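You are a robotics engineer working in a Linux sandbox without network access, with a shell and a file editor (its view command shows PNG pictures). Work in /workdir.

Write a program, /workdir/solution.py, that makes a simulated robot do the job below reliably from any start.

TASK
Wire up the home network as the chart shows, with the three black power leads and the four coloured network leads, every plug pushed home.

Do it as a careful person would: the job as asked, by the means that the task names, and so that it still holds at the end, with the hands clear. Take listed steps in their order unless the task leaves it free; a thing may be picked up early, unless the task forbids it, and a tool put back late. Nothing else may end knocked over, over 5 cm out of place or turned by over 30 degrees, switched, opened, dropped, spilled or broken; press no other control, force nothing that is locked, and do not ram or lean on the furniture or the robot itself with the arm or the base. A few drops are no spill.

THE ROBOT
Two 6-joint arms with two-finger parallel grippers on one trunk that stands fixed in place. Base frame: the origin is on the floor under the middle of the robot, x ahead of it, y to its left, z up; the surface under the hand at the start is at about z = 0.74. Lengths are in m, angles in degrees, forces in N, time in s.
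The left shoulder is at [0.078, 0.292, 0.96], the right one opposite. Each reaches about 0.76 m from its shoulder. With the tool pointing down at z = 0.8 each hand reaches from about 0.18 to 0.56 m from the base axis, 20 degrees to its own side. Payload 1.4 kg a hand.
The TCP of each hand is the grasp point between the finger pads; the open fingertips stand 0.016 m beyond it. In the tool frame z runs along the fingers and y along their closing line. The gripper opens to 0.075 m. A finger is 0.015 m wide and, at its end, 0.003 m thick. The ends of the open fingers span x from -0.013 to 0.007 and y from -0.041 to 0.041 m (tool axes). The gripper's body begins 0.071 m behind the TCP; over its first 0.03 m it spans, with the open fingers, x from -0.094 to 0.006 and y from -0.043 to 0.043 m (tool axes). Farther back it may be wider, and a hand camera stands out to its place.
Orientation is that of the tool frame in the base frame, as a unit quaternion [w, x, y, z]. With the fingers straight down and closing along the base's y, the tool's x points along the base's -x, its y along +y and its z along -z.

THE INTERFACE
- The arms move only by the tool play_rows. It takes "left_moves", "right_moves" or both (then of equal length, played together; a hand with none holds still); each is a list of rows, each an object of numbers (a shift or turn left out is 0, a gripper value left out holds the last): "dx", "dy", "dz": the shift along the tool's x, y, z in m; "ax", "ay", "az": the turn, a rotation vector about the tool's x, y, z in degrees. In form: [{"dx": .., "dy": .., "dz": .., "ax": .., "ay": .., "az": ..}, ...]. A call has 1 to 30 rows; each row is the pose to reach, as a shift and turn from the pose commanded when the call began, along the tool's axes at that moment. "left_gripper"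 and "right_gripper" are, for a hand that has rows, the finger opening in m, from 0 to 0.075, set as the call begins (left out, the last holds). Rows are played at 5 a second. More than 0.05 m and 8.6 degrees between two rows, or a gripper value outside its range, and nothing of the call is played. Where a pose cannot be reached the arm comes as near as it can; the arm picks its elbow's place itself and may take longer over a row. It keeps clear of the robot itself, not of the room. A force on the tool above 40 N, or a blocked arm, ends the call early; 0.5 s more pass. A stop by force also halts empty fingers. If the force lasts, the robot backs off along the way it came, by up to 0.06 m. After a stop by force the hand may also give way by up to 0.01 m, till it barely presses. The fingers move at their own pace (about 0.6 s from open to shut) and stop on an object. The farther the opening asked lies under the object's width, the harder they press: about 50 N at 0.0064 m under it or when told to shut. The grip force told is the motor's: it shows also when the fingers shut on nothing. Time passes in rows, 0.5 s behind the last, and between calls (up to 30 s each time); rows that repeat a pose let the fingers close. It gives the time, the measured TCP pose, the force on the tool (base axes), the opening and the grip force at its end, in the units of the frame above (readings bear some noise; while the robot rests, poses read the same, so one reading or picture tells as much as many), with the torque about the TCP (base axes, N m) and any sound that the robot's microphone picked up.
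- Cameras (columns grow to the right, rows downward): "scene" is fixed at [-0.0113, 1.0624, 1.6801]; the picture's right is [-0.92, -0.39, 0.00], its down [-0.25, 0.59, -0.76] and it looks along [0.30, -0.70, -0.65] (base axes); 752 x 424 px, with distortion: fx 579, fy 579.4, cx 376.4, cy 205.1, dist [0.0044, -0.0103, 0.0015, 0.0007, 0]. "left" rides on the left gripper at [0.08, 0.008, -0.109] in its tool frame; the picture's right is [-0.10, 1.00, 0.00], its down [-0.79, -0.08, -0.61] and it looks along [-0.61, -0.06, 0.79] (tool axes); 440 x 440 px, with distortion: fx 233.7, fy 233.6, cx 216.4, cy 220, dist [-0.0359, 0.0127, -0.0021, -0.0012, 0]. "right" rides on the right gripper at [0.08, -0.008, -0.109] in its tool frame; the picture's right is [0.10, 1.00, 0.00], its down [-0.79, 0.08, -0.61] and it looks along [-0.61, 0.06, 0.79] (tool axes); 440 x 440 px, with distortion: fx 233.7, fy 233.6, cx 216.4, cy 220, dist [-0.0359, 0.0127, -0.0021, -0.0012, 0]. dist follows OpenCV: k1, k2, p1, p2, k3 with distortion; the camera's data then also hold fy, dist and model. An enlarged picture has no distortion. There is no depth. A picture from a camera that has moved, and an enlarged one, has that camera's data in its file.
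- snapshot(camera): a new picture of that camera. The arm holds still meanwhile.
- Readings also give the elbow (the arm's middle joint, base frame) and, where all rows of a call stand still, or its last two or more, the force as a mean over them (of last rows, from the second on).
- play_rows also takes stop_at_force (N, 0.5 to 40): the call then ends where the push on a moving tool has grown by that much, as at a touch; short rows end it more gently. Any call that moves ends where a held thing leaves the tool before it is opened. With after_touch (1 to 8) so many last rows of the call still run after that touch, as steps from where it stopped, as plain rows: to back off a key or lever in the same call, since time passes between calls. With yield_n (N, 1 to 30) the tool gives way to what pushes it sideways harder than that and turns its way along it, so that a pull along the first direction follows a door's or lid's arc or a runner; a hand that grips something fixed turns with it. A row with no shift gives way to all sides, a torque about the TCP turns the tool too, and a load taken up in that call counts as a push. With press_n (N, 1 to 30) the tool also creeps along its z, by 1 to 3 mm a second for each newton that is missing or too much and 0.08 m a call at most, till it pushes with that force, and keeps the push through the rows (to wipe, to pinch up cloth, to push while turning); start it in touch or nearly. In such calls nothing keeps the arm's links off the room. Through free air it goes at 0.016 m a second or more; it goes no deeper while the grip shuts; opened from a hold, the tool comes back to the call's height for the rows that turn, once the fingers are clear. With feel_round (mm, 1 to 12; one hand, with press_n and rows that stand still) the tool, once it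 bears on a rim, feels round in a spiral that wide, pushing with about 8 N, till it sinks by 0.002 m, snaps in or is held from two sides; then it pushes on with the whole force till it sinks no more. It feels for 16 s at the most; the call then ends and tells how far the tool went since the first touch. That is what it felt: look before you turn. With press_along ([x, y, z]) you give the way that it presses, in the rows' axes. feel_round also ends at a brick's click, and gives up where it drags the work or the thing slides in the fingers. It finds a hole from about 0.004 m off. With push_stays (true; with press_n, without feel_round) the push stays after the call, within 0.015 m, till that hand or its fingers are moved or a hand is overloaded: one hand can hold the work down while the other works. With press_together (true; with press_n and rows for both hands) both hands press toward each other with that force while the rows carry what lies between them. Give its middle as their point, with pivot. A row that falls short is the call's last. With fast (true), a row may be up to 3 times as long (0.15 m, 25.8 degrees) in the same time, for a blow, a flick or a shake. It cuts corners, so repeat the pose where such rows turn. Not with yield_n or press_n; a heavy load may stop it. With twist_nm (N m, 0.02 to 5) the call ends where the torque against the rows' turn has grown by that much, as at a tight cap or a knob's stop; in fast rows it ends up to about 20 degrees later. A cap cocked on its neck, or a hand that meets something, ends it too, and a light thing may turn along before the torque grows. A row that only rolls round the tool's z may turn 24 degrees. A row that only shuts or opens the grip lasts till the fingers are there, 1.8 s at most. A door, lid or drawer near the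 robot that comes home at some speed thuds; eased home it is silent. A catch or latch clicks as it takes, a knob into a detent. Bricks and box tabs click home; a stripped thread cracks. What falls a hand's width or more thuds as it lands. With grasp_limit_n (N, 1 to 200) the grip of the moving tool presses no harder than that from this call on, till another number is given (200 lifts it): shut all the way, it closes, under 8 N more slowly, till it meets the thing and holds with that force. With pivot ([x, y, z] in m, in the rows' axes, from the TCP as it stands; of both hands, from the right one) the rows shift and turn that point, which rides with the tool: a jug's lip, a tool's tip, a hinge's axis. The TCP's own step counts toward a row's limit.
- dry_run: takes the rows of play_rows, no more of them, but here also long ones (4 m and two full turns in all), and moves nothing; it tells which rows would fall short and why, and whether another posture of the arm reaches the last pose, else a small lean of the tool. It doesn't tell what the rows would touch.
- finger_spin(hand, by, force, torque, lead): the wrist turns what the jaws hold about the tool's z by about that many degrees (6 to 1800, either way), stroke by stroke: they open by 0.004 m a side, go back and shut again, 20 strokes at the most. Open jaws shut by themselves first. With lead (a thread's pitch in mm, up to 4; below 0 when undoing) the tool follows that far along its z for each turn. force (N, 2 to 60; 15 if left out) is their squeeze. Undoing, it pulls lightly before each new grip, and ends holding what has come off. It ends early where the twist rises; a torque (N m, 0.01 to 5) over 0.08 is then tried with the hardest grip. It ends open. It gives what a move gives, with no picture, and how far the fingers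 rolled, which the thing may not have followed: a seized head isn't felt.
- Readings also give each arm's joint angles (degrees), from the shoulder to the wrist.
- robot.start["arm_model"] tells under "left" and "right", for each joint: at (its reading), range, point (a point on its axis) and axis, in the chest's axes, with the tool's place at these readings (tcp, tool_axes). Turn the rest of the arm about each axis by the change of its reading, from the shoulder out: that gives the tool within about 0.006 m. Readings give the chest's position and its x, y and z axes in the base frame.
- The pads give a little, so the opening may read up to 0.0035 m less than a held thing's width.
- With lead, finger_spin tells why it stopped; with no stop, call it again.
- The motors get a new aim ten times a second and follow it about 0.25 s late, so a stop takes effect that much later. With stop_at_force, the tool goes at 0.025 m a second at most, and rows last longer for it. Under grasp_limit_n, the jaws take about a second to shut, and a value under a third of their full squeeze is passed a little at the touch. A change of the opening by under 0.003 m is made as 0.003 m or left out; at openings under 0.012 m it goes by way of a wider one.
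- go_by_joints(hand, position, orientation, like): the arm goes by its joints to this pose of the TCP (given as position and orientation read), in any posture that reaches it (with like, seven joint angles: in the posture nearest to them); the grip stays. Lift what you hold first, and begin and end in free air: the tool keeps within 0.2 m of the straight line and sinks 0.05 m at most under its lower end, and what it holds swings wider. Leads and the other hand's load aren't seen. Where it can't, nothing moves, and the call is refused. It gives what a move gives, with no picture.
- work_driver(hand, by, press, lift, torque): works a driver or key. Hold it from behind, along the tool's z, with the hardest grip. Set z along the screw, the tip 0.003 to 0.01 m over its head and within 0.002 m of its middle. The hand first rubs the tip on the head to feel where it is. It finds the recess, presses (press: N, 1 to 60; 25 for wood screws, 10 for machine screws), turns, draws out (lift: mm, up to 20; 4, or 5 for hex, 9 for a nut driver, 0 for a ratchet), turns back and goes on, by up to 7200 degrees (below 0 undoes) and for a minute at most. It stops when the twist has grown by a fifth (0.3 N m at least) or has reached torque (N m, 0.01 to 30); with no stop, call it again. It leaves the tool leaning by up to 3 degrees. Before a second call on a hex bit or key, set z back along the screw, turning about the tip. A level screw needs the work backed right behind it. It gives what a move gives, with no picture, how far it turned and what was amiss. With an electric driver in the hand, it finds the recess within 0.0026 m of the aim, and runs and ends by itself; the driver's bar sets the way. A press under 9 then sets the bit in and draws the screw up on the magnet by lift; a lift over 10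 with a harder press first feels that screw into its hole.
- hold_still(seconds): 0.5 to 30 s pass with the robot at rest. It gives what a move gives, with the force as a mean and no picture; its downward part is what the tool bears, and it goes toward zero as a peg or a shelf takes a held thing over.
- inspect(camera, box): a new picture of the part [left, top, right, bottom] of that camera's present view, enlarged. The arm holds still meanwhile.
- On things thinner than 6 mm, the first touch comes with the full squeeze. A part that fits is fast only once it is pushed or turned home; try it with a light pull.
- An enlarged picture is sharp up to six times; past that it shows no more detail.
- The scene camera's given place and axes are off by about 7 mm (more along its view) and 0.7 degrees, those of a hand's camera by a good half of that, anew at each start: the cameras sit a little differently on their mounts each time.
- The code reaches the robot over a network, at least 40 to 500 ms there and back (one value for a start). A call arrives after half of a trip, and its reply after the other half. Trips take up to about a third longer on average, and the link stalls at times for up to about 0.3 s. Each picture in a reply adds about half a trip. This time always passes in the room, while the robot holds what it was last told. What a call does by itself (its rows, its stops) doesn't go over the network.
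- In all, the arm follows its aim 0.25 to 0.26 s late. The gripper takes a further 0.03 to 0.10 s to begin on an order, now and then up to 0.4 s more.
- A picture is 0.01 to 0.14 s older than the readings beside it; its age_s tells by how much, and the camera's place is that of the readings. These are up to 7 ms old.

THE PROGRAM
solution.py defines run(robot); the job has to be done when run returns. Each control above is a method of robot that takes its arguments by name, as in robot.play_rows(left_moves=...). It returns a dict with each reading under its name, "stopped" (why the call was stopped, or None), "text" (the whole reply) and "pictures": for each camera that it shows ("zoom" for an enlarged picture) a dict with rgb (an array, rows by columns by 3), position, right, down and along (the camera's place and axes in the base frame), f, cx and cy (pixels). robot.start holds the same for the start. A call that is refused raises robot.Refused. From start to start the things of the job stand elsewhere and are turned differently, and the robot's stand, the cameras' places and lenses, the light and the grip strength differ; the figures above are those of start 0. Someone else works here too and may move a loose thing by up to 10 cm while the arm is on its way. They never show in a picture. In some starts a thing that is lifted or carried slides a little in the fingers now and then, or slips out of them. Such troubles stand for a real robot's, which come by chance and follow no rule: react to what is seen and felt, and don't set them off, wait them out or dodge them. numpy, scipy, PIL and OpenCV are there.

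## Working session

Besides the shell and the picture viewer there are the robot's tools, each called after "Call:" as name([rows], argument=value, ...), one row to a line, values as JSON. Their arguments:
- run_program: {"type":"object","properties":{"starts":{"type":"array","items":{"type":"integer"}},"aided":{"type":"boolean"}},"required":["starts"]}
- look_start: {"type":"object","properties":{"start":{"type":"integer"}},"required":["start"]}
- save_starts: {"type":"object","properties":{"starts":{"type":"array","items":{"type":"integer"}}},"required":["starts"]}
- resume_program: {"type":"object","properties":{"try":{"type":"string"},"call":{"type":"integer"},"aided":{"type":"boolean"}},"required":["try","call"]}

Start 0 reads:
clock: 0.0
left_position: [0.2754, 0.1875, 1.0234]
left_orientation: [-0.002, 0.003, 1.0, -0.003]
left_force: [0.2, 0.8, -1.0]
left_ft_torque: [-0.01, 0.02, 0.01]
left_finger_gap: 0.0749
left_finger_force: 0.0
left_joint angles: [23.2, 3.0, 0.0, 91.7, 85.3, 89.6, 23.0]
left_elbow: [0.091, 0.287, 1.2239]
right_position: [0.2649, -0.0577, 1.0222]
right_orientation: [-0.003, -0.002, 1.0, 0.002]
right_force: [0.0, 0.3, -0.8]
right_ft_torque: [0.0, -0.01, 0.0]
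right_finger_gap: 0.0749
right_finger_force: 0.1
right_joint angles: [44.1, 17.9, 0.0, 74.1, 88.1, 89.7, 43.8]
right_elbow: [0.133, -0.23, 1.211]
chest position: [0.0002, 0.0002, 0.9599]
chest axes: [[1.0, -0.0004, 0.0], [0.0004, 1.0, 0.0], [0.0, 0.0, 1.0]]
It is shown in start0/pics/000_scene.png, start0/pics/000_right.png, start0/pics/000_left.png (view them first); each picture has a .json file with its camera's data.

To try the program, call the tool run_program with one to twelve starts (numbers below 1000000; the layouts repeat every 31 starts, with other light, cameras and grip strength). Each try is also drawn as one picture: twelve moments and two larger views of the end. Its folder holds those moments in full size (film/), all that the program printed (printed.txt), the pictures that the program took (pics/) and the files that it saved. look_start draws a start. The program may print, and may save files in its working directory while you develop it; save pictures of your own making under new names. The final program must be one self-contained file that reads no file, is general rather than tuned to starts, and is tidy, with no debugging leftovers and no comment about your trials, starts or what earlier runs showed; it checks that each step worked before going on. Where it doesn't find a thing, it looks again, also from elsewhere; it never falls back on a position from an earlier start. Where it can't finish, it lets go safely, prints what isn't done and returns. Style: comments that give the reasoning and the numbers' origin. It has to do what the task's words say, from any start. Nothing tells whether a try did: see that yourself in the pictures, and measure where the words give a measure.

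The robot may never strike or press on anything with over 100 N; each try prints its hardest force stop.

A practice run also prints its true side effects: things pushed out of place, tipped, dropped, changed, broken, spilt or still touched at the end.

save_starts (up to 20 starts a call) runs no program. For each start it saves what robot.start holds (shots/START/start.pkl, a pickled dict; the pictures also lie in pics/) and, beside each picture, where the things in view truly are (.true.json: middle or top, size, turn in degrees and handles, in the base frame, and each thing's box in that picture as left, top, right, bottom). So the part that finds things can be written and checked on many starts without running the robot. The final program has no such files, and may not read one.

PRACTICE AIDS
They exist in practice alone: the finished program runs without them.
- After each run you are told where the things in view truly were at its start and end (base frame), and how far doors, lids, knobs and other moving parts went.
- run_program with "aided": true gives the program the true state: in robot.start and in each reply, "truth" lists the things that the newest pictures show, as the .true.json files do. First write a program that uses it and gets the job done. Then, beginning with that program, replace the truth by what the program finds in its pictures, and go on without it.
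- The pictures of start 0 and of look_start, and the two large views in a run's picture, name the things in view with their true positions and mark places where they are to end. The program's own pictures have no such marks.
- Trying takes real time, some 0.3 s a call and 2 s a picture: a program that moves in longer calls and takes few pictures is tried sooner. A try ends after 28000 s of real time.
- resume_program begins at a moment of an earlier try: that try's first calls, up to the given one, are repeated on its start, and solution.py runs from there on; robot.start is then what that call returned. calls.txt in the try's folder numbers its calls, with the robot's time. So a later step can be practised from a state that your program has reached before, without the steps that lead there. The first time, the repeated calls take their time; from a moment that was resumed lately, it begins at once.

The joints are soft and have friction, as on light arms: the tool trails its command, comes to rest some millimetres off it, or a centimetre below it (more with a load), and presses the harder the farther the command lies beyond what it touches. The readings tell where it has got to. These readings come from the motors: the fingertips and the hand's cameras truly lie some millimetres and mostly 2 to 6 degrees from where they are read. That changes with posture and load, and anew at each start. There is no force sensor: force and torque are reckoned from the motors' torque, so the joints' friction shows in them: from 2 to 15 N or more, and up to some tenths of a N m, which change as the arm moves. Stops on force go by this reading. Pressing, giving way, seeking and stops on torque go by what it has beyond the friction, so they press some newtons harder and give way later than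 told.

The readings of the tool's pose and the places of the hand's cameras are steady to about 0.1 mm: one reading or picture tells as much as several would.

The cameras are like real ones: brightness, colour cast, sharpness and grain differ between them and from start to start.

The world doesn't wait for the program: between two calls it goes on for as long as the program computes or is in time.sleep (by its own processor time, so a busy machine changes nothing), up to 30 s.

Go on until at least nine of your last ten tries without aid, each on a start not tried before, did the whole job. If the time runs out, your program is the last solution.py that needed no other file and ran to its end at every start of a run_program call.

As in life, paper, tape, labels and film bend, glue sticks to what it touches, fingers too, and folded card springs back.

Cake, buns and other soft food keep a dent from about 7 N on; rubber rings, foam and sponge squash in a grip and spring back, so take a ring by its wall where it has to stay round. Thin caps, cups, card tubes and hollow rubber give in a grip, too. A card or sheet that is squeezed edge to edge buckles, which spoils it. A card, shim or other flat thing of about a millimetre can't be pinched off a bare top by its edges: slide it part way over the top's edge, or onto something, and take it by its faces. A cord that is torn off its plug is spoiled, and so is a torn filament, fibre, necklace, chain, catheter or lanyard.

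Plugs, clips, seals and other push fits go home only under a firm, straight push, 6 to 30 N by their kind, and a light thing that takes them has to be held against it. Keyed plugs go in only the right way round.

```bash
cd /workdir; ls -laR . | head -50; cat start0/pics/*.json; nproc; free -g; python3 -V; pip list 2>/dev/null
```

```text
.:
total 16
drwxr-xr-x  4 agent agent 4096 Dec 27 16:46 .
drwxr-xr-x 22 root  root  4096 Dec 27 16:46 ..
drwxr-xr-x  2 agent agent 4096 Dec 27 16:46 pics
drwxr-xr-x  3 agent agent 4096 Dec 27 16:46 start0

./pics:
total 8
drwxr-xr-x 2 agent agent 4096 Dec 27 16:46 .
drwxr-xr-x 4 agent agent 4096 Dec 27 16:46 ..

./start0:
total 12
drwxr-xr-x 3 agent agent 4096 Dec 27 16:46 .
drwxr-xr-x 4 agent agent 4096 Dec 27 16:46 ..
drwxr-xr-x 2 agent agent 4096 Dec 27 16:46 pics

./start0/pics:
total 1136
drwxr-xr-x 2 agent agent   4096 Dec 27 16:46 .
drwxr-xr-x 3 agent agent   4096 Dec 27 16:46 ..
-rw-r--r-- 1 agent agent    278 Jan  1  1970 000_left.json
-rw-r--r-- 1 agent agent 278982 Jan  1  1970 000_left.png
-rw-r--r-- 1 agent agent    277 Jan  1  1970 000_right.json
-rw-r--r-- 1 agent agent 310683 Jan  1  1970 000_right.png
-rw-r--r-- 1 agent agent    277 Jan  1  1970 000_scene.json
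-rw-r--r-- 1 agent agent 548314 Jan  1  1970 000_scene.png
{"position": [0.1952, 0.196, 1.1327], "right": [0.1028, 0.9946, -0.0069], "down": [0.7883, -0.0773, 0.6104], "along": [0.6067, -0.0682, -0.792], "f": 233.7, "cx": 216.4, "cy": 220.0, "fy": 233.6, "dist": [-0.0359, 0.0127, -0.0021, -0.0012, 0], "model": "radial", "age_s": 0.029}{"position": [0.1851, -0.0654, 1.1323], "right": [-0.1014, 0.9948, 0.0035], "down": [0.7901, 0.0783, 0.608], "along": [0.6046, 0.0645, -0.794], "f": 233.7, "cx": 216.4, "cy": 220.0, "fy": 233.6, "dist": [-0.0359, 0.0127, -0.0021, -0.0012, 0], "model": "radial", "age_s": 0.021}{"position": [-0.0113, 1.0624, 1.6801], "right": [-0.9209, -0.3899, 0.0], "down": [-0.2519, 0.5949, -0.7633], "along": [0.2976, -0.7029, -0.646], "f": 579.0, "cx": 376.4, "cy": 205.1, "fy": 579.4, "dist": [0.0044, -0.0103, 0.0015, 0.0007, 0], "model": "radial", "age_s": 0.089}2
               total        used        free      shared  buff/cache   available
Mem:               3           0           3           0           0           3
Swap:              0           0           0
Python 3.13.15
```

View /workdir/start0/pics/000_scene.png

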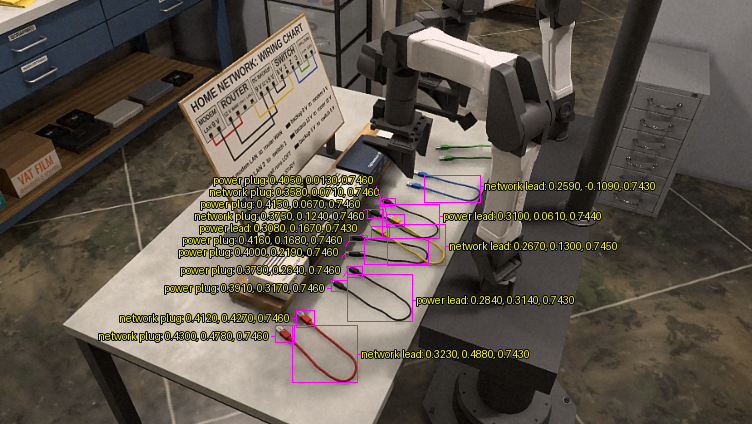

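View /workdir/start0/pics/000_right.png

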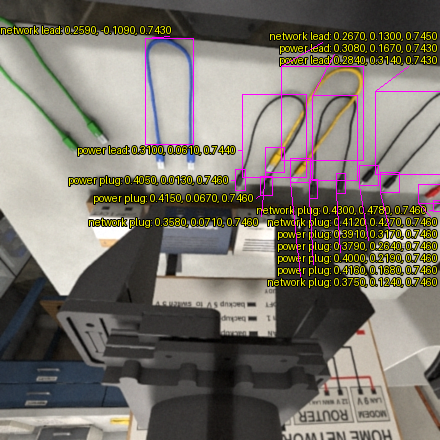

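View /workdir/start0/pics/000_left.png

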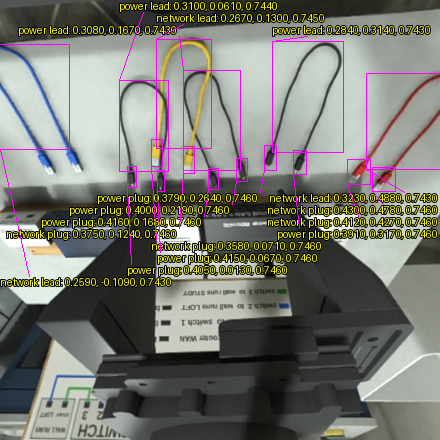

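Call:
save_starts(starts=[0,1,2,3,4,5,6,7,8,9,10,11,12,13,14,15,16,17,18,19])

```text
shots/0: start.pkl, pics/000_scene.true.json, pics/000_right.true.json, pics/000_left.true.json
shots/1: start.pkl, pics/000_scene.true.json, pics/000_right.true.json, pics/000_left.true.json
shots/2: start.pkl, pics/000_scene.true.json, pics/000_right.true.json, pics/000_left.true.json
shots/3: start.pkl, pics/000_scene.true.json, pics/000_right.true.json, pics/000_left.true.json
shots/4: start.pkl, pics/000_scene.true.json, pics/000_right.true.json, pics/000_left.true.json
shots/5: start.pkl, pics/000_scene.true.json, pics/000_right.true.json, pics/000_left.true.json
shots/6: start.pkl, pics/000_scene.true.json, pics/000_right.true.json, pics/000_left.true.json
shots/7: start.pkl, pics/000_scene.true.json, pics/000_right.true.json, pics/000_left.true.json
shots/8: start.pkl, pics/000_scene.true.json, pics/000_right.true.json, pics/000_left.true.json
shots/9: start.pkl, pics/000_scene.true.json, pics/000_right.true.json, pics/000_left.true.json
shots/10: start.pkl, pics/000_scene.true.json, pics/000_right.true.json, pics/000_left.true.json
shots/11: start.pkl, pics/000_scene.true.json, pics/000_right.true.json, pics/000_left.true.json
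shots/12: start.pkl, pics/000_scene.true.json, pics/000_right.true.json, pics/000_left.true.json
shots/13: start.pkl, pics/000_scene.true.json, pics/000_right.true.json, pics/000_left.true.json
shots/14: start.pkl, pics/000_scene.true.json, pics/000_right.true.json, pics/000_left.true.json
shots/15: start.pkl, pics/000_scene.true.json, pics/000_right.true.json, pics/000_left.true.json
shots/16: start.pkl, pics/000_scene.true.json, pics/000_right.true.json, pics/000_left.true.json
shots/17: start.pkl, pics/000_scene.true.json, pics/000_right.true.json, pics/000_left.true.json
shots/18: start.pkl, pics/000_scene.true.json, pics/000_right.true.json, pics/000_left.true.json
shots/19: start.pkl, pics/000_scene.true.json, pics/000_right.true.json, pics/000_left.true.json
```

Call:
look_start(start=1)

```text
clock: 0.0
left_position: [0.2783, 0.1865, 1.0231]
left_orientation: [0.003, 0.003, 1.0, 0.001]
left_force: [-0.5, -0.5, -0.1]
left_ft_torque: [-0.02, 0.0, 0.01]
left_finger_gap: 0.0749
left_finger_force: 0.1
left_joint angles: [23.5, 3.5, 0.0, 91.2, 85.2, 90.2, 23.3]
left_elbow: [0.093, 0.2859, 1.224]
right_position: [0.2644, -0.0708, 1.0232]
right_orientation: [0.001, -0.002, 1.0, 0.002]
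right_force: [-0.4, -0.1, -0.5]
right_ft_torque: [0.0, -0.02, 0.01]
right_finger_gap: 0.0749
right_finger_force: 0.0
right_joint angles: [42.7, 15.3, 0.0, 77.3, 87.2, 90.0, 42.4]
right_elbow: [0.1258, -0.239, 1.215]
chest position: [-0.0, -0.0, 0.9599]
chest axes: [[1.0, -0.0004, 0.0], [0.0004, 1.0, 0.0], [0.0, 0.0, 1.0]]
pictures: runs/002_start1/pics/000_scene.png, runs/002_start1/pics/000_right.png, runs/002_start1/pics/000_left.png
```

```bash
cd /workdir; ls -R shots/0; cat shots/0/pics/000_scene.true.json; echo; python3 -c "
import pickle
d=pickle.load(open('shots/0/start.pkl','rb'))
for k,v in d.items():
    if k=='pictures':
        for c,p in v.items(): print(c,{a:(b if a!='rgb' else b.shape) for a,b in p.items()})
    else: print(k,':',v)
"; python3 -c "import numpy, scipy, cv2, PIL; print(numpy.__version__, scipy.__version__, cv2.__version__, PIL.__version__)"; python3 -c "import matplotlib" ; python3 -c "import torch"; python3 -c "import sklearn"; python3 -c "import mujoco"; which gcc g++ cc
```

```text
shots/0:
pics
start.pkl

shots/0/pics:
000_left.json
000_left.png
000_left.true.json
000_right.json
000_right.png
000_right.true.json
000_scene.json
000_scene.png
000_scene.true.json
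{"time_s": 0.0, "things": [{"name": "network lead", "centre": [0.323, 0.488, 0.743], "corners": [[0.386, 0.436, 0.746], [0.404, 0.487, 0.746], [0.274, 0.525, 0.742], [0.265, 0.487, 0.742]], "top_z": 0.746, "box": [292, 325, 357, 382]}, {"name": "network plug", "centre": [0.43, 0.478, 0.746], "size": [0.014, 0.012, 0.037], "yaw": -110.0, "tilt": 90, "foot_top_z": [0.74, 0.752], "box": [275, 325, 294, 342]}, {"name": "network plug", "centre": [0.412, 0.427, 0.746], "size": [0.014, 0.012, 0.037], "yaw": -110.0, "tilt": 90, "foot_top_z": [0.74, 0.752], "box": [296, 310, 314, 327]}, {"name": "power lead", "centre": [0.284, 0.314, 0.743], "corners": [[0.354, 0.27, 0.746], [0.366, 0.323, 0.746], [0.228, 0.347, 0.742], [0.221, 0.314, 0.742]], "top_z": 0.746, "box": [347, 274, 412, 321]}, {"name": "power plug", "centre": [0.391, 0.317, 0.746], "size": [0.012, 0.012, 0.034], "yaw": -103.0, "tilt": 90, "foot_top_z": [0.74, 0.752], "box": [331, 280, 347, 291]}, {"name": "power plug", "centre": [0.379, 0.264, 0.746], "size": [0.012, 0.012, 0.034], "yaw": -103.0, "tilt": 90, "foot_top_z": [0.74, 0.752], "box": [347, 266, 362, 277]}, {"name": "power lead", "centre": [0.308, 0.167, 0.743], "corners": [[0.253, 0.137, 0.742], [0.391, 0.161, 0.746], [0.375, 0.213, 0.746], [0.245, 0.174, 0.742]], "top_z": 0.746, "box": [364, 238, 428, 264]}, {"name": "power plug", "centre": [0.4, 0.219, 0.746], "size": [0.012, 0.012, 0.034], "yaw": -75.0, "tilt": 90, "foot_top_z": [0.74, 0.752], "box": [345, 251, 364, 257]}, {"name": "power plug", "centre": [0.416, 0.168, 0.746], "size": [0.012, 0.012, 0.034], "yaw": -75.0, "tilt": 90, "foot_top_z": [0.74, 0.752], "box": [349, 235, 367, 241]}, {"name": "network lead", "centre": [0.267, 0.13, 0.745], "corners": [[0.332, 0.079, 0.746], [0.349, 0.132, 0.747],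 [0.22, 0.172, 0.746], [0.21, 0.127, 0.743]], "top_z": 0.747, "box": [387, 224, 445, 265]}, {"name": "network plug", "centre": [0.375, 0.124, 0.746], "size": [0.014, 0.012, 0.037], "yaw": -108.0, "tilt": 88, "foot_top_z": [0.74, 0.753], "box": [371, 226, 389, 238]}, {"name": "network plug", "centre": [0.358, 0.071, 0.746], "size": [0.014, 0.012, 0.037], "yaw": -108.0, "tilt": 90, "foot_top_z": [0.74, 0.752], "box": [386, 214, 404, 227]}, {"name": "power lead", "centre": [0.31, 0.061, 0.744], "corners": [[0.379, 0.018, 0.746], [0.39, 0.071, 0.746], [0.263, 0.099, 0.747], [0.251, 0.053, 0.746]], "top_z": 0.748, "box": [382, 204, 439, 238]}, {"name": "power plug", "centre": [0.415, 0.067, 0.746], "size": [0.012, 0.012, 0.034], "yaw": -101.0, "tilt": 90, "foot_top_z": [0.74, 0.752], "box": [367, 209, 383, 218]}, {"name": "power plug", "centre": [0.405, 0.013, 0.746], "size": [0.012, 0.012, 0.034], "yaw": -101.0, "tilt": 90, "foot_top_z": [0.74, 0.752], "box": [380, 198, 395, 206]}, {"name": "network lead", "centre": [0.259, -0.109, 0.743], "corners": [[0.203, -0.136, 0.742], [0.337, -0.133, 0.746], [0.335, -0.079, 0.746], [0.204, -0.089, 0.742]], "top_z": 0.746, "box": [424, 175, 480, 202]}]}
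stopped : None
text : clock: 0.0
left_position: [0.2754, 0.1875, 1.0234]
left_orientation: [-0.002, 0.003, 1.0, -0.003]
left_force: [0.2, 0.8, -1.0]
left_ft_torque: [-0.01, 0.02, 0.01]
left_finger_gap: 0.0749
left_finger_force: 0.0
left_joint angles: [23.2, 3.0, 0.0, 91.7, 85.3, 89.6, 23.0]
left_elbow: [0.091, 0.287, 1.2239]
right_position: [0.2649, -0.0577, 1.0222]
right_orientation: [-0.003, -0.002, 1.0, 0.002]
right_force: [0.0, 0.3, -0.8]
right_ft_torque: [0.0, -0.01, 0.0]
right_finger_gap: 0.0749
right_finger_force: 0.1
right_joint angles: [44.1, 17.9, 0.0, 74.1, 88.1, 89.7, 43.8]
right_elbow: [0.133, -0.23, 1.211]
chest position: [0.0002, 0.0002, 0.9599]
chest axes: [[1.0, -0.0004, 0.0], [0.0004, 1.0, 0.0], [0.0, 0.0, 1.0]]
clock : 0.0
left_position : [0.2754, 0.1875, 1.0234]
left_orientation : [-0.002, 0.003, 1.0, -0.003]
left_force : [0.2, 0.8, -1.0]
left_ft_torque : [-0.01, 0.02, 0.01]
left_finger_gap : 0.0749
left_finger_force : 0.0
left_joint angles : [23.2, 3.0, 0.0, 91.7, 85.3, 89.6, 23.0]
left_elbow : [0.091, 0.287, 1.2239]
right_position : [0.2649, -0.0577, 1.0222]
right_orientation : [-0.003, -0.002, 1.0, 0.002]
right_force : [0.0, 0.3, -0.8]
right_ft_torque : [0.0, -0.01, 0.0]
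right_finger_gap : 0.0749
right_finger_force : 0.1
right_joint angles : [44.1, 17.9, 0.0, 74.1, 88.1, 89.7, 43.8]
right_elbow : [0.133, -0.23, 1.211]
chest position : [0.0002, 0.0002, 0.9599]
chest axes : [[1.0, -0.0004, 0.0], [0.0004, 1.0, 0.0], [0.0, 0.0, 1.0]]
scene {'position': array([-0.0113,  1.0624,  1.6801]), 'right': array([-0.9209, -0.3899,  0.    ]), 'down': array([-0.2519,  0.5949, -0.7633]), 'along': array([ 0.2976, -0.7029, -0.646 ]), 'f': 579.0, 'cx': 376.4, 'cy': 205.1, 'fy': 579.4, 'dist': array([ 0.0044, -0.0103,  0.0015,  0.0007,  0.    ]), 'model': 'radial', 'age_s': 0.089, 'rgb': (424, 752, 3)}
right {'position': array([ 0.1851, -0.0654,  1.1323]), 'right': array([-0.1014,  0.9948,  0.0035]), 'down': array([0.7901, 0.0783, 0.608 ]), 'along': array([ 0.6046,  0.0645, -0.794 ]), 'f': 233.7, 'cx': 216.4, 'cy': 220.0, 'fy': 233.6, 'dist': array([-0.0359,  0.0127, -0.0021, -0.0012,  0.    ]), 'model': 'radial', 'age_s': 0.021, 'rgb': (440, 440, 3)}
left {'position': array([0.1952, 0.196 , 1.1327]), 'right': array([ 0.1028,  0.9946, -0.0069]), 'down': array([ 0.7883, -0.0773,  0.6104]), 'along': array([ 0.6067, -0.0682, -0.792 ]), 'f': 233.7, 'cx': 216.4, 'cy': 220.0, 'fy': 233.6, 'dist': array([-0.0359,  0.0127, -0.0021, -0.0012,  0.    ]), 'model': 'radial', 'age_s': 0.029, 'rgb': (440, 440, 3)}
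arm_model : {'left': {'at': [23.23, 2.98, 0.0, 91.71, 85.31, 89.58, 22.98], 'range': [[-148.0, 173.0], [-88.0, 118.0], [0.0, 0.0], [2.0, 175.0], [-88.0, 88.0], [2.0, 178.0], [-118.0, 118.0]], 'point': [[0.06, 0.3, -0.0409], [0.0784, 0.2921, 0.0], [0.0784, 0.2921, 0.0], [0.091, 0.2867, 0.2636], [0.3199, 0.1884, 0.3034], [0.3562, 0.1729, 0.2294], [0.3198, 0.1882, 0.1941]], 'axis': [[0.0, 0.0, -1.0], [0.3945, 0.9189, 0.0], [0.0, 0.0, 0.0], [0.3945, 0.9189, 0.0], [0.3945, 0.9189, 0.0], [0.9189, -0.3945, 0.0], [0.0029, 0.0068, 1.0]], 'slides': [False, False, False, False, False, False, False], 'tcp': [0.2754, 0.1875, 0.0633], 'tool_axes': [[-1.0, 0.0045, 0.0029], [0.0044, 1.0, -0.0068], [-0.0029, -0.0068, -1.0]]}, 'right': {'at': [44.08, 17.93, 0.0, 74.1, 88.09, 89.65, 43.82], 'range': [[-148.0, 173.0], [-88.0, 118.0], [0.0, 0.0], [2.0, 175.0], [-88.0, 88.0], [2.0, 178.0], [-118.0, 118.0]], 'point': [[0.06, -0.3, -0.0409], [0.0744, -0.2861, 0.0], [0.0744, -0.2861, 0.0], [0.1327, -0.2295, 0.2512], [0.3102, -0.0577, 0.3025], [0.3384, -0.0304, 0.2284], [0.3099, -0.0577, 0.1932]], 'axis': [[0.0, 0.0, 1.0], [-0.6957, 0.7184, 0.0], [0.0, 0.0, 0.0], [-0.6957, 0.7184, 0.0], [-0.6957, 0.7184, 0.0], [-0.7184, -0.6957, 0.0022], [-0.0058, 0.0028, -1.0]], 'slides': [False, False, False, False, False, False, False], 'tcp': [0.2651, -0.0576, 0.0624], 'tool_axes': [[-1.0, -0.0046, 0.0057], [-0.0046, 1.0, 0.0029], [-0.0058, 0.0028, -1.0]]}}
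2.3.5 1.16.1 4.12.0 12.3.0Traceback (most recent call last):
  File "<string>", line 1, in <module>
    import matplotlib
ModuleNotFoundError: No module named 'matplotlib'
Traceback (most recent call last):
  File "<string>", line 1, in <module>
    import torch
ModuleNotFoundError: No module named 'torch'
Traceback (most recent call last):
  File "<string>", line 1, in <module>
    import sklearn
ModuleNotFoundError: No module named 'sklearn'
which: no gcc in (/usr/local/sbin:/usr/local/bin:/usr/sbin:/usr/bin:/sbin:/bin)
which: no g++ in (/usr/local/sbin:/usr/local/bin:/usr/sbin:/usr/bin:/sbin:/bin)
which: no cc in (/usr/local/sbin:/usr/local/bin:/usr/sbin:/usr/bin:/sbin:/bin)
```

View /workdir/runs/002_start1/pics/000_scene.png

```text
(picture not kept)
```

Call:
save_starts(starts=[20,21,22,23,24,25,26,27,28,29,30])

```text
shots/20: start.pkl, pics/000_scene.true.json, pics/000_right.true.json, pics/000_left.true.json
shots/21: start.pkl, pics/000_scene.true.json, pics/000_right.true.json, pics/000_left.true.json
shots/22: start.pkl, pics/000_scene.true.json, pics/000_right.true.json, pics/000_left.true.json
shots/23: start.pkl, pics/000_scene.true.json, pics/000_right.true.json, pics/000_left.true.json
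shots/24: start.pkl, pics/000_scene.true.json, pics/000_right.true.json, pics/000_left.true.json
shots/25: start.pkl, pics/000_scene.true.json, pics/000_right.true.json, pics/000_left.true.json
shots/26: start.pkl, pics/000_scene.true.json, pics/000_right.true.json, pics/000_left.true.json
shots/27: start.pkl, pics/000_scene.true.json, pics/000_right.true.json, pics/000_left.true.json
shots/28: start.pkl, pics/000_scene.true.json, pics/000_right.true.json, pics/000_left.true.json
shots/29: start.pkl, pics/000_scene.true.json, pics/000_right.true.json, pics/000_left.true.json
shots/30: start.pkl, pics/000_scene.true.json, pics/000_right.true.json, pics/000_left.true.json
```

```bash
cd /workdir; mkdir -p tmp; cat > mont.py <<'E'
import sys, cv2, numpy as np
def mont(files, cols, out, scale=1.0, labels=None):
    ims=[cv2.imread(f) if isinstance(f,str) else f for f in files]
    ims=[cv2.resize(i,None,fx=scale,fy=scale,interpolation=cv2.INTER_AREA if scale<1 else cv2.INTER_CUBIC) for i in ims]
    h=max(i.shape[0] for i in ims); w=max(i.shape[1] for i in ims)
    rows=(len(ims)+cols-1)//cols
    M=np.zeros((rows*h,cols*w,3),np.uint8)
    for k,i in enumerate(ims):
        r,c=divmod(k,cols); M[r*h:r*h+i.shape[0],c*w:c*w+i.shape[1]]=i
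        lab=labels[k] if labels else (files[k][-24:] if isinstance(files[k],str) else str(k))
        cv2.putText(M,str(lab),(c*w+3,r*h+13),0,0.42,(0,255,255),1)
    cv2.imwrite(out,M)
if __name__=='__main__':
    mont(sys.argv[4:],int(sys.argv[1]),sys.argv[3],float(sys.argv[2]))
E
python3 mont.py 2 1 tmp/a.png shots/{0,1,2,3,4,5}/pics/000_scene.png; python3 mont.py 2 1 tmp/b.png shots/{6,7,8,9,10,11}/pics/000_scene.png
```

```text
(no output)
```

View /workdir/tmp/a.png

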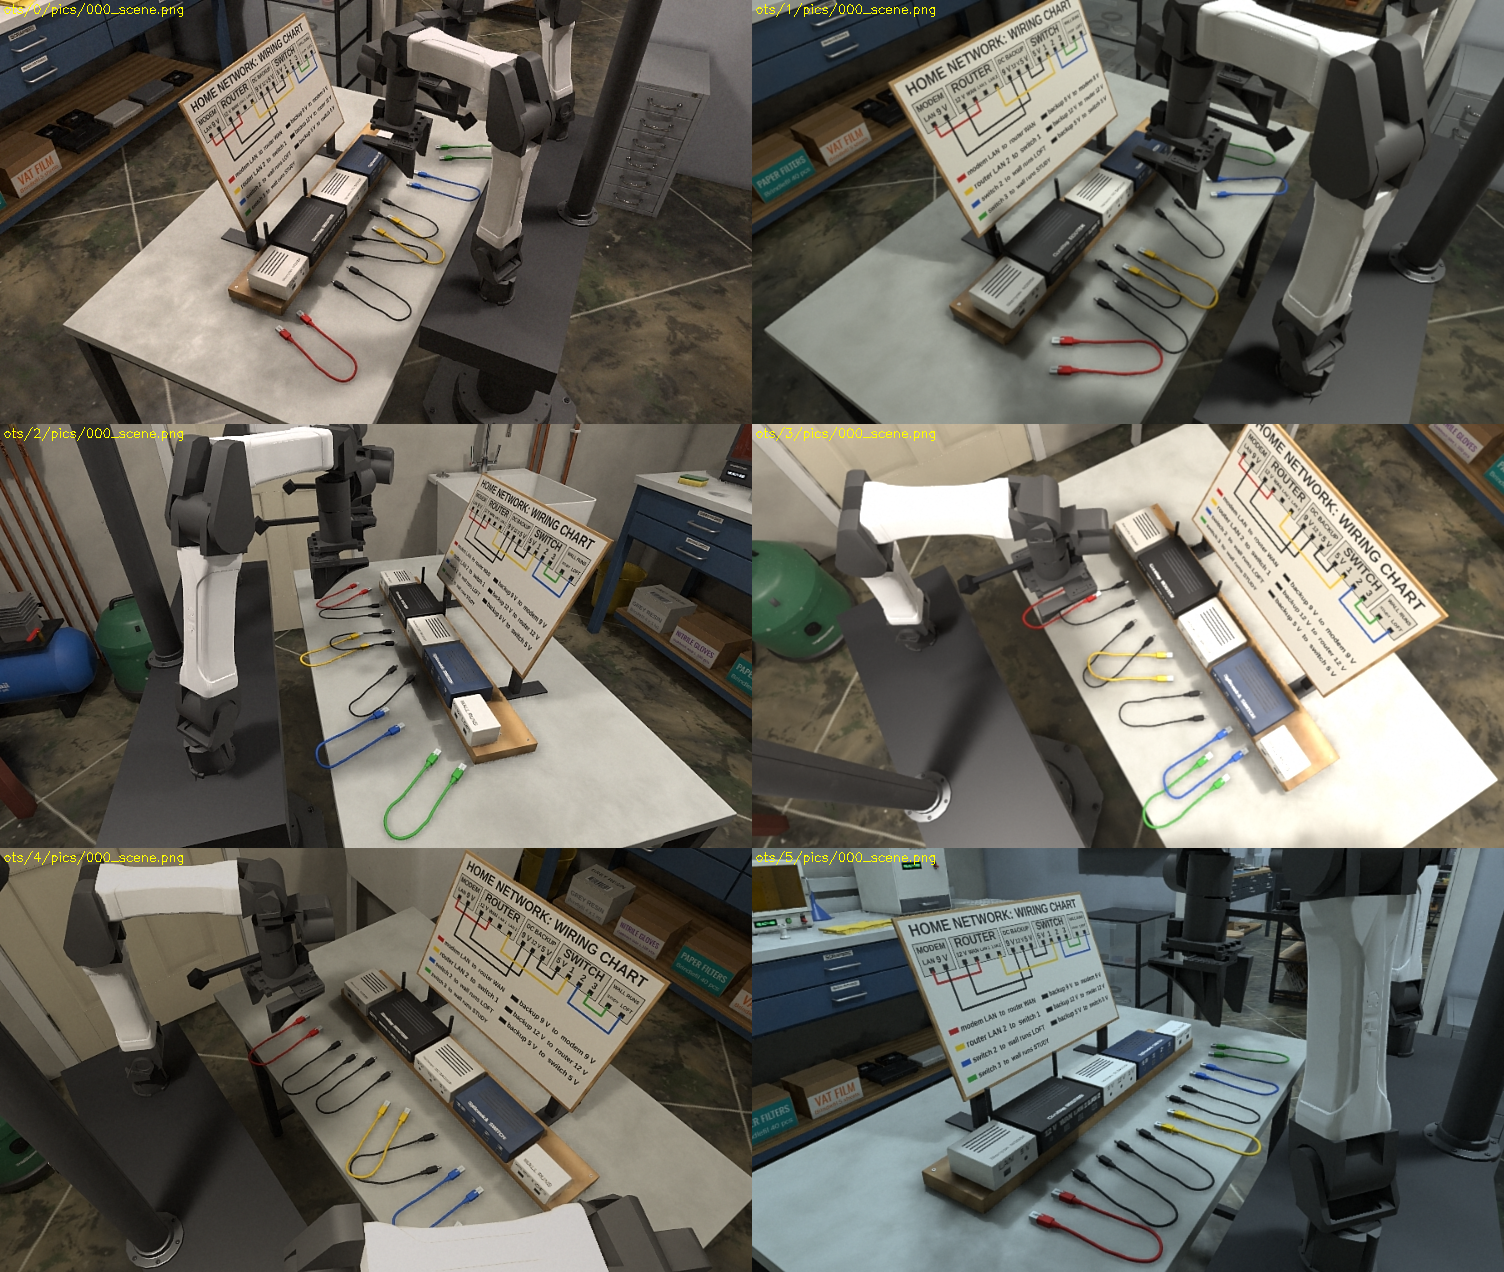

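View /workdir/tmp/b.png

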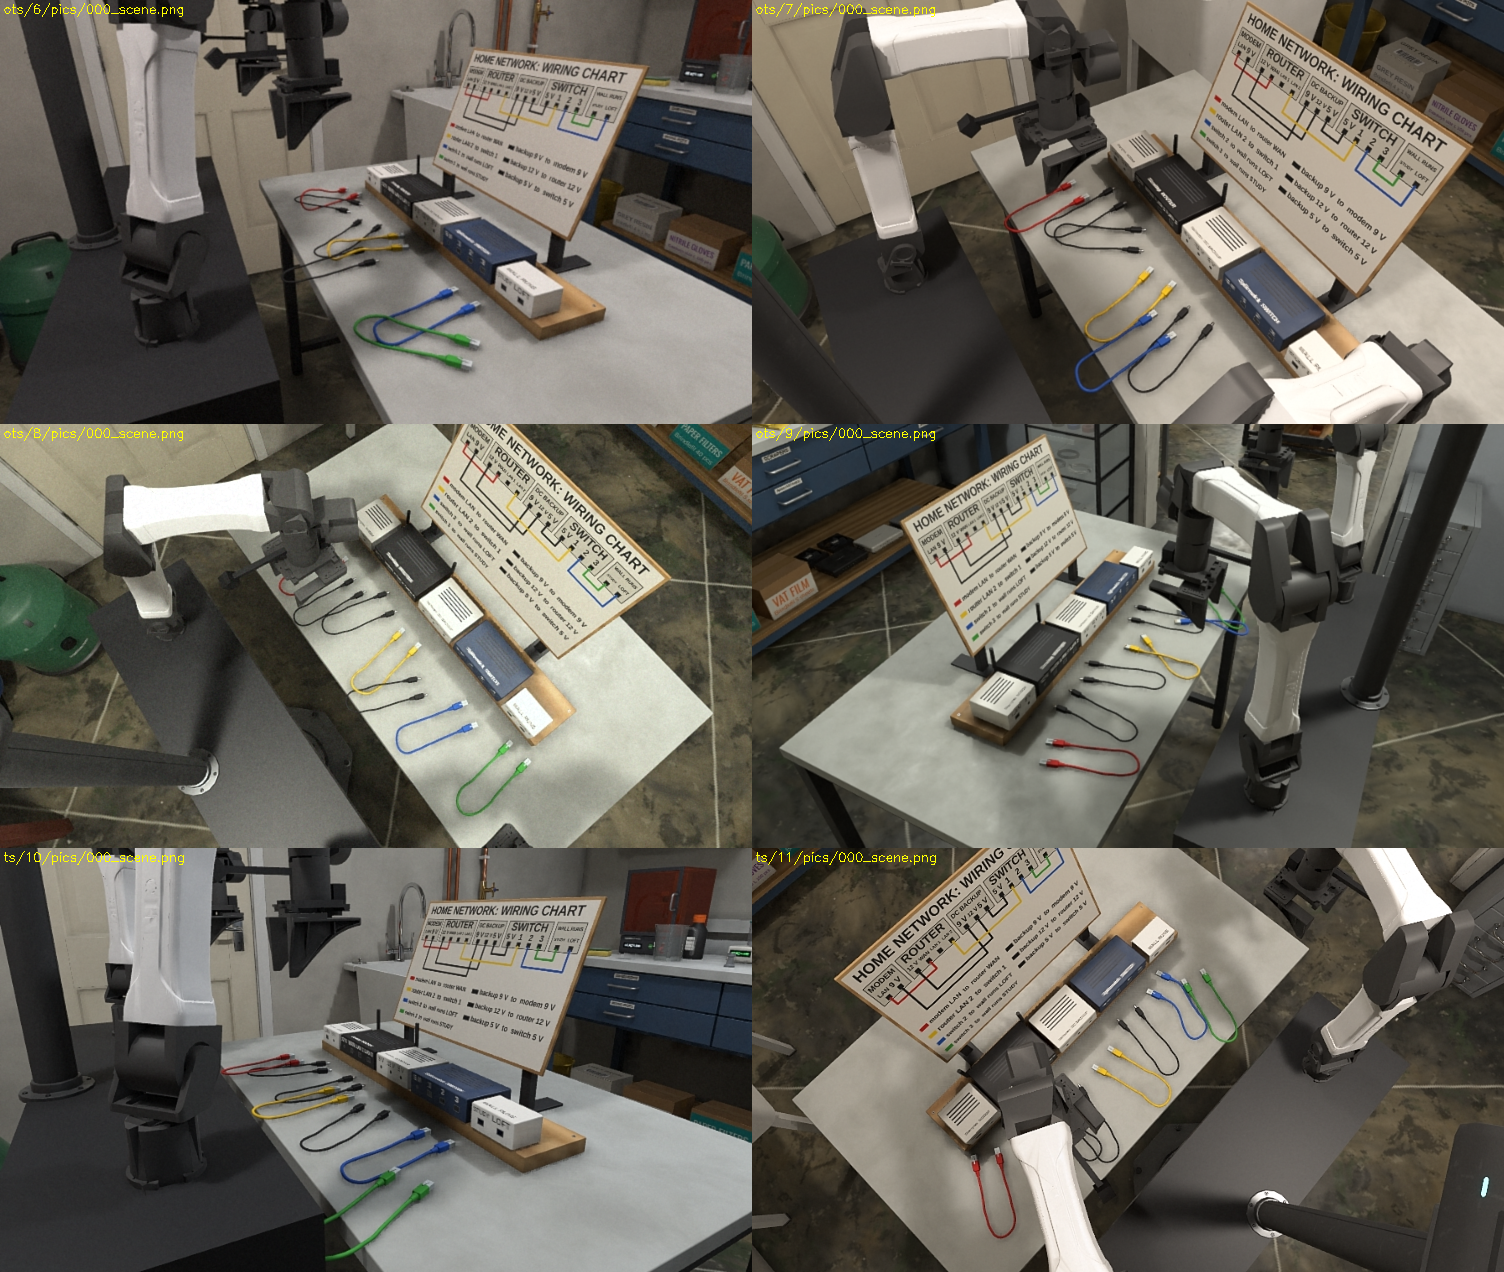

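```bash
cd /workdir; python3 mont.py 4 0.66 tmp/a.png shots/{12,13,14,15,16,17,18,19,20,21,22,23,24,25,26,27,28,29,30}/pics/000_scene.png; python3 - <<'E'
import json,glob,collections,pickle
names=collections.Counter()
for s in range(31):
    th={}
    for c in ['scene','left','right']:
        for t in json.load(open(f'shots/{s}/pics/000_{c}.true.json'))['things']:
            names[t['name']]+=1
            th[(t['name'],tuple(t['centre']))]=t
    d=pickle.load(open(f'shots/{s}/start.pkl','rb'))
    pl=sorted([t for t in th.values() if 'plug' in t['name']],key=lambda t:-t['centre'][1])
    print(s,len(pl),d['left_position'],d['right_position'],d['chest position'],d['pictures']['scene']['position'],d['pictures']['left']['f'])
    if s<8: print('   ',' '.join(f"{t['name'][0]}({t['centre'][0]:.3f},{t['centre'][1]:.3f},{t['centre'][2]:.3f},{t['yaw']:.0f})" for t in pl))
print(names)
E
```

```text
0 10 [0.2754, 0.1875, 1.0234] [0.2649, -0.0577, 1.0222] [0.0002, 0.0002, 0.9599] [-0.0113  1.0624  1.6801] 233.7
    n(0.430,0.478,0.746,-110) n(0.412,0.427,0.746,-110) p(0.391,0.317,0.746,-103) p(0.379,0.264,0.746,-103) p(0.400,0.219,0.746,-75) p(0.416,0.168,0.746,-75) n(0.375,0.124,0.746,-108) n(0.358,0.071,0.746,-108) p(0.415,0.067,0.746,-101) p(0.405,0.013,0.746,-101)
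1 10 [0.2783, 0.1865, 1.0231] [0.2644, -0.0708, 1.0232] [-0.0, -0.0, 0.9599] [0.0954 0.7073 1.4848] 233.7
    n(0.395,0.428,0.746,-59) n(0.425,0.383,0.746,-60) p(0.414,0.281,0.746,-94) p(0.405,0.229,0.746,-100) p(0.465,0.203,0.746,-99) n(0.405,0.186,0.746,-91) p(0.457,0.150,0.746,-99) n(0.400,0.132,0.746,-92) p(0.439,0.013,0.746,-113) p(0.418,-0.037,0.746,-113)
2 10 [0.3194, 0.134, 1.0212] [0.2659, -0.0612, 1.0228] [0.0001, 0.0, 0.96] [ 0.2081 -0.7564  1.378 ] 233.7
    n(0.430,0.414,0.746,-61) n(0.458,0.368,0.746,-61) p(0.468,0.269,0.746,-96) p(0.457,0.217,0.746,-101) n(0.377,0.130,0.746,-72) p(0.466,0.127,0.746,-98) n(0.393,0.078,0.746,-72) p(0.459,0.073,0.746,-98) p(0.435,-0.028,0.746,-54) p(0.467,-0.072,0.746,-54)
3 10 [0.2904, 0.1674, 1.0232] [0.2771, -0.4395, 1.0205] [-0.0001, -0.0, 0.96] [ 0.247  -0.2449  1.8263] 233.7
    n(0.426,0.305,0.746,-89) n(0.428,0.251,0.746,-88) p(0.502,0.246,0.746,-96) p(0.497,0.192,0.746,-96) p(0.469,0.146,0.746,-78) p(0.487,0.091,0.746,-73) n(0.495,0.043,0.746,-122) n(0.468,-0.004,0.746,-121) p(0.509,-0.067,0.746,-112) p(0.489,-0.116,0.746,-112)
4 10 [0.277, 0.1889, 1.023] [0.2771, -0.439, 1.0209] [-0.0001, -0.0, 0.96] [ 0.0723 -0.4314  1.6807] 233.7
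    n(0.433,0.373,0.746,-84) n(0.439,0.320,0.746,-84) p(0.459,0.256,0.746,-83) p(0.465,0.202,0.746,-83) p(0.495,0.168,0.746,-84) p(0.501,0.114,0.746,-84) n(0.443,0.046,0.746,-65) n(0.468,0.006,0.746,-63) p(0.481,-0.066,0.746,-106) p(0.440,-0.127,0.746,-107)
5 10 [0.2558, 0.0942, 1.0235] [0.2542, -0.4647, 1.022] [-0.0, 0.0, 0.9601] [0.052  0.7136 1.2279] 233.7
    n(0.426,0.309,0.746,-86) n(0.430,0.256,0.746,-87) p(0.443,0.203,0.746,-104) p(0.430,0.150,0.746,-104) p(0.426,0.099,0.746,-105) p(0.413,0.046,0.746,-105) n(0.389,0.010,0.746,-89) n(0.389,-0.044,0.746,-89) p(0.423,-0.096,0.746,-93) p(0.420,-0.150,0.746,-93)
6 10 [0.2617, 0.464, 1.0225] [0.2576, -0.0938, 1.0231] [0.0001, -0.0001, 0.9598] [ 0.1163 -0.7954  1.1957] 233.7
    n(0.488,0.324,0.750,-142) n(0.506,0.275,0.748,12) p(0.491,0.228,0.747,-138) p(0.447,0.194,0.746,-138) p(0.453,0.119,0.746,-55) p(0.485,0.075,0.746,-55) n(0.503,0.016,0.746,-106) p(0.408,-0.014,0.746,-85) n(0.488,-0.035,0.746,-106) p(0.411,-0.068,0.746,-89)
7 10 [0.3064, 0.2509, 1.0231] [0.4003, -0.3009, 0.8845] [-0.0, -0.0001, 0.9598] [ 0.1047 -0.3767  1.6424] 233.7
    n(0.438,0.458,0.746,-85) n(0.442,0.405,0.746,-85) p(0.508,0.396,0.746,-83) p(0.506,0.345,0.746,-85) p(0.502,0.265,0.746,-125) p(0.470,0.222,0.746,-128) n(0.456,0.161,0.746,-70) n(0.474,0.110,0.746,-70) p(0.471,0.054,0.746,-73) p(0.488,0.002,0.746,-72)
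8 10 [0.3034, 0.143, 1.0232] [0.2576, -0.4623, 1.0209] [0.0001, 0.0, 0.9599] [ 0.2351 -0.2252  1.8076] 233.7
9 10 [0.2522, 0.1066, 1.0231] [0.2586, -0.4604, 1.0211] [0.0001, 0.0001, 0.96] [0.0186 0.9016 1.6439] 233.7
10 10 [0.2417, 0.478, 1.0212] [0.2612, -0.0836, 1.023] [0.0001, -0.0001, 0.9601] [ 0.031  -0.7512  1.0977] 233.7
11 10 [0.2991, 0.1517, 1.0233] [0.2593, -0.4594, 1.0217] [-0.0002, 0.0001, 0.9599] [0.2056 0.1269 1.8281] 233.7
12 10 [0.2623, 0.0763, 1.0234] [0.3029, -0.1403, 1.0233] [-0.0, -0.0002, 0.96] [ 0.2201 -0.8265  1.2527] 233.7
13 10 [0.3013, 0.1462, 1.0232] [0.257, -0.0953, 1.0229] [-0.0001, -0.0, 0.96] [0.0229 0.7495 1.3724] 233.7
14 10 [0.2776, 0.1855, 1.0231] [0.2751, -0.4386, 1.0201] [-0.0001, 0.0, 0.96] [ 0.2152 -0.3155  1.791 ] 233.7
15 10 [0.3047, 0.2524, 1.0229] [0.398, -0.301, 0.8848] [0.0001, 0.0002, 0.96] [0.0728 0.8387 1.2326] 233.7
16 10 [0.2841, 0.1773, 1.0231] [0.2617, -0.0765, 1.0235] [-0.0, -0.0, 0.9601] [ 0.1231 -0.8143  1.1257] 233.7
17 10 [0.2557, 0.4652, 1.023] [0.2603, -0.0855, 1.0232] [-0.0001, 0.0001, 0.96] [ 0.1603 -0.7806  1.1781] 233.7
18 10 [0.2623, 0.0783, 1.0232] [0.279, -0.1837, 1.0232] [0.0, -0.0, 0.96] [ 0.0722 -0.8502  1.1896] 233.7
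19 10 [0.3025, 0.14, 1.0235] [0.2625, -0.0746, 1.0234] [0.0, -0.0, 0.9601] [ 0.2126 -0.7641  1.2041] 233.7
20 10 [0.3004, 0.1475, 1.023] [0.2759, -0.4371, 1.0219] [0.0, 0.0002, 0.9599] [0.0741 0.6411 1.4394] 233.7
21 10 [0.2744, 0.2849, 1.023] [0.4, -0.3017, 0.8846] [-0.0001, 0.0, 0.96] [ 0.0046 -0.267   1.6819] 233.7
22 10 [0.3127, 0.2431, 1.023] [0.3998, -0.3014, 0.8845] [0.0, -0.0001, 0.96] [0.0469 0.712  1.4424] 233.7
23 10 [0.288, 0.171, 1.023] [0.4001, -0.2994, 0.8846] [0.0001, 0.0, 0.9601] [0.2775 0.7683 1.4382] 233.7
24 10 [0.2593, 0.4603, 1.0203] [0.2603, -0.4602, 1.0232] [-0.0, 0.0, 0.9599] [0.2159 0.4924 1.7154] 233.7
25 10 [0.2497, 0.1097, 1.0233] [0.2512, -0.1063, 1.0233] [0.0001, 0.0001, 0.96] [ 0.1171 -0.8064  1.1995] 233.7
26 10 [0.2891, 0.1683, 1.0232] [0.2673, -0.0583, 1.0224] [0.0, -0.0, 0.9601] [ 0.0195 -0.7367  1.092 ] 233.7
27 10 [0.2769, 0.1859, 1.0234] [0.2566, -0.096, 1.0234] [0.0001, 0.0001, 0.9599] [ 0.1489 -0.8272  1.0819] 233.7
28 10 [0.2977, 0.1513, 1.0233] [0.2634, -0.4562, 1.0205] [-0.0, -0.0001, 0.9601] [0.1985 0.6847 1.3967] 233.7
29 10 [0.2585, 0.4603, 1.0219] [0.2604, -0.4592, 1.0204] [0.0, -0.0001, 0.96] [0.2551 0.1227 1.8637] 233.7
30 10 [0.2853, 0.1752, 1.023] [0.3999, -0.301, 0.8844] [0.0001, 0.0002, 0.9601] [0.2193 0.0529 1.8532] 233.7
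Counter({'power plug': 558, 'network plug': 372, 'network lead': 279, 'power lead': 279})
```

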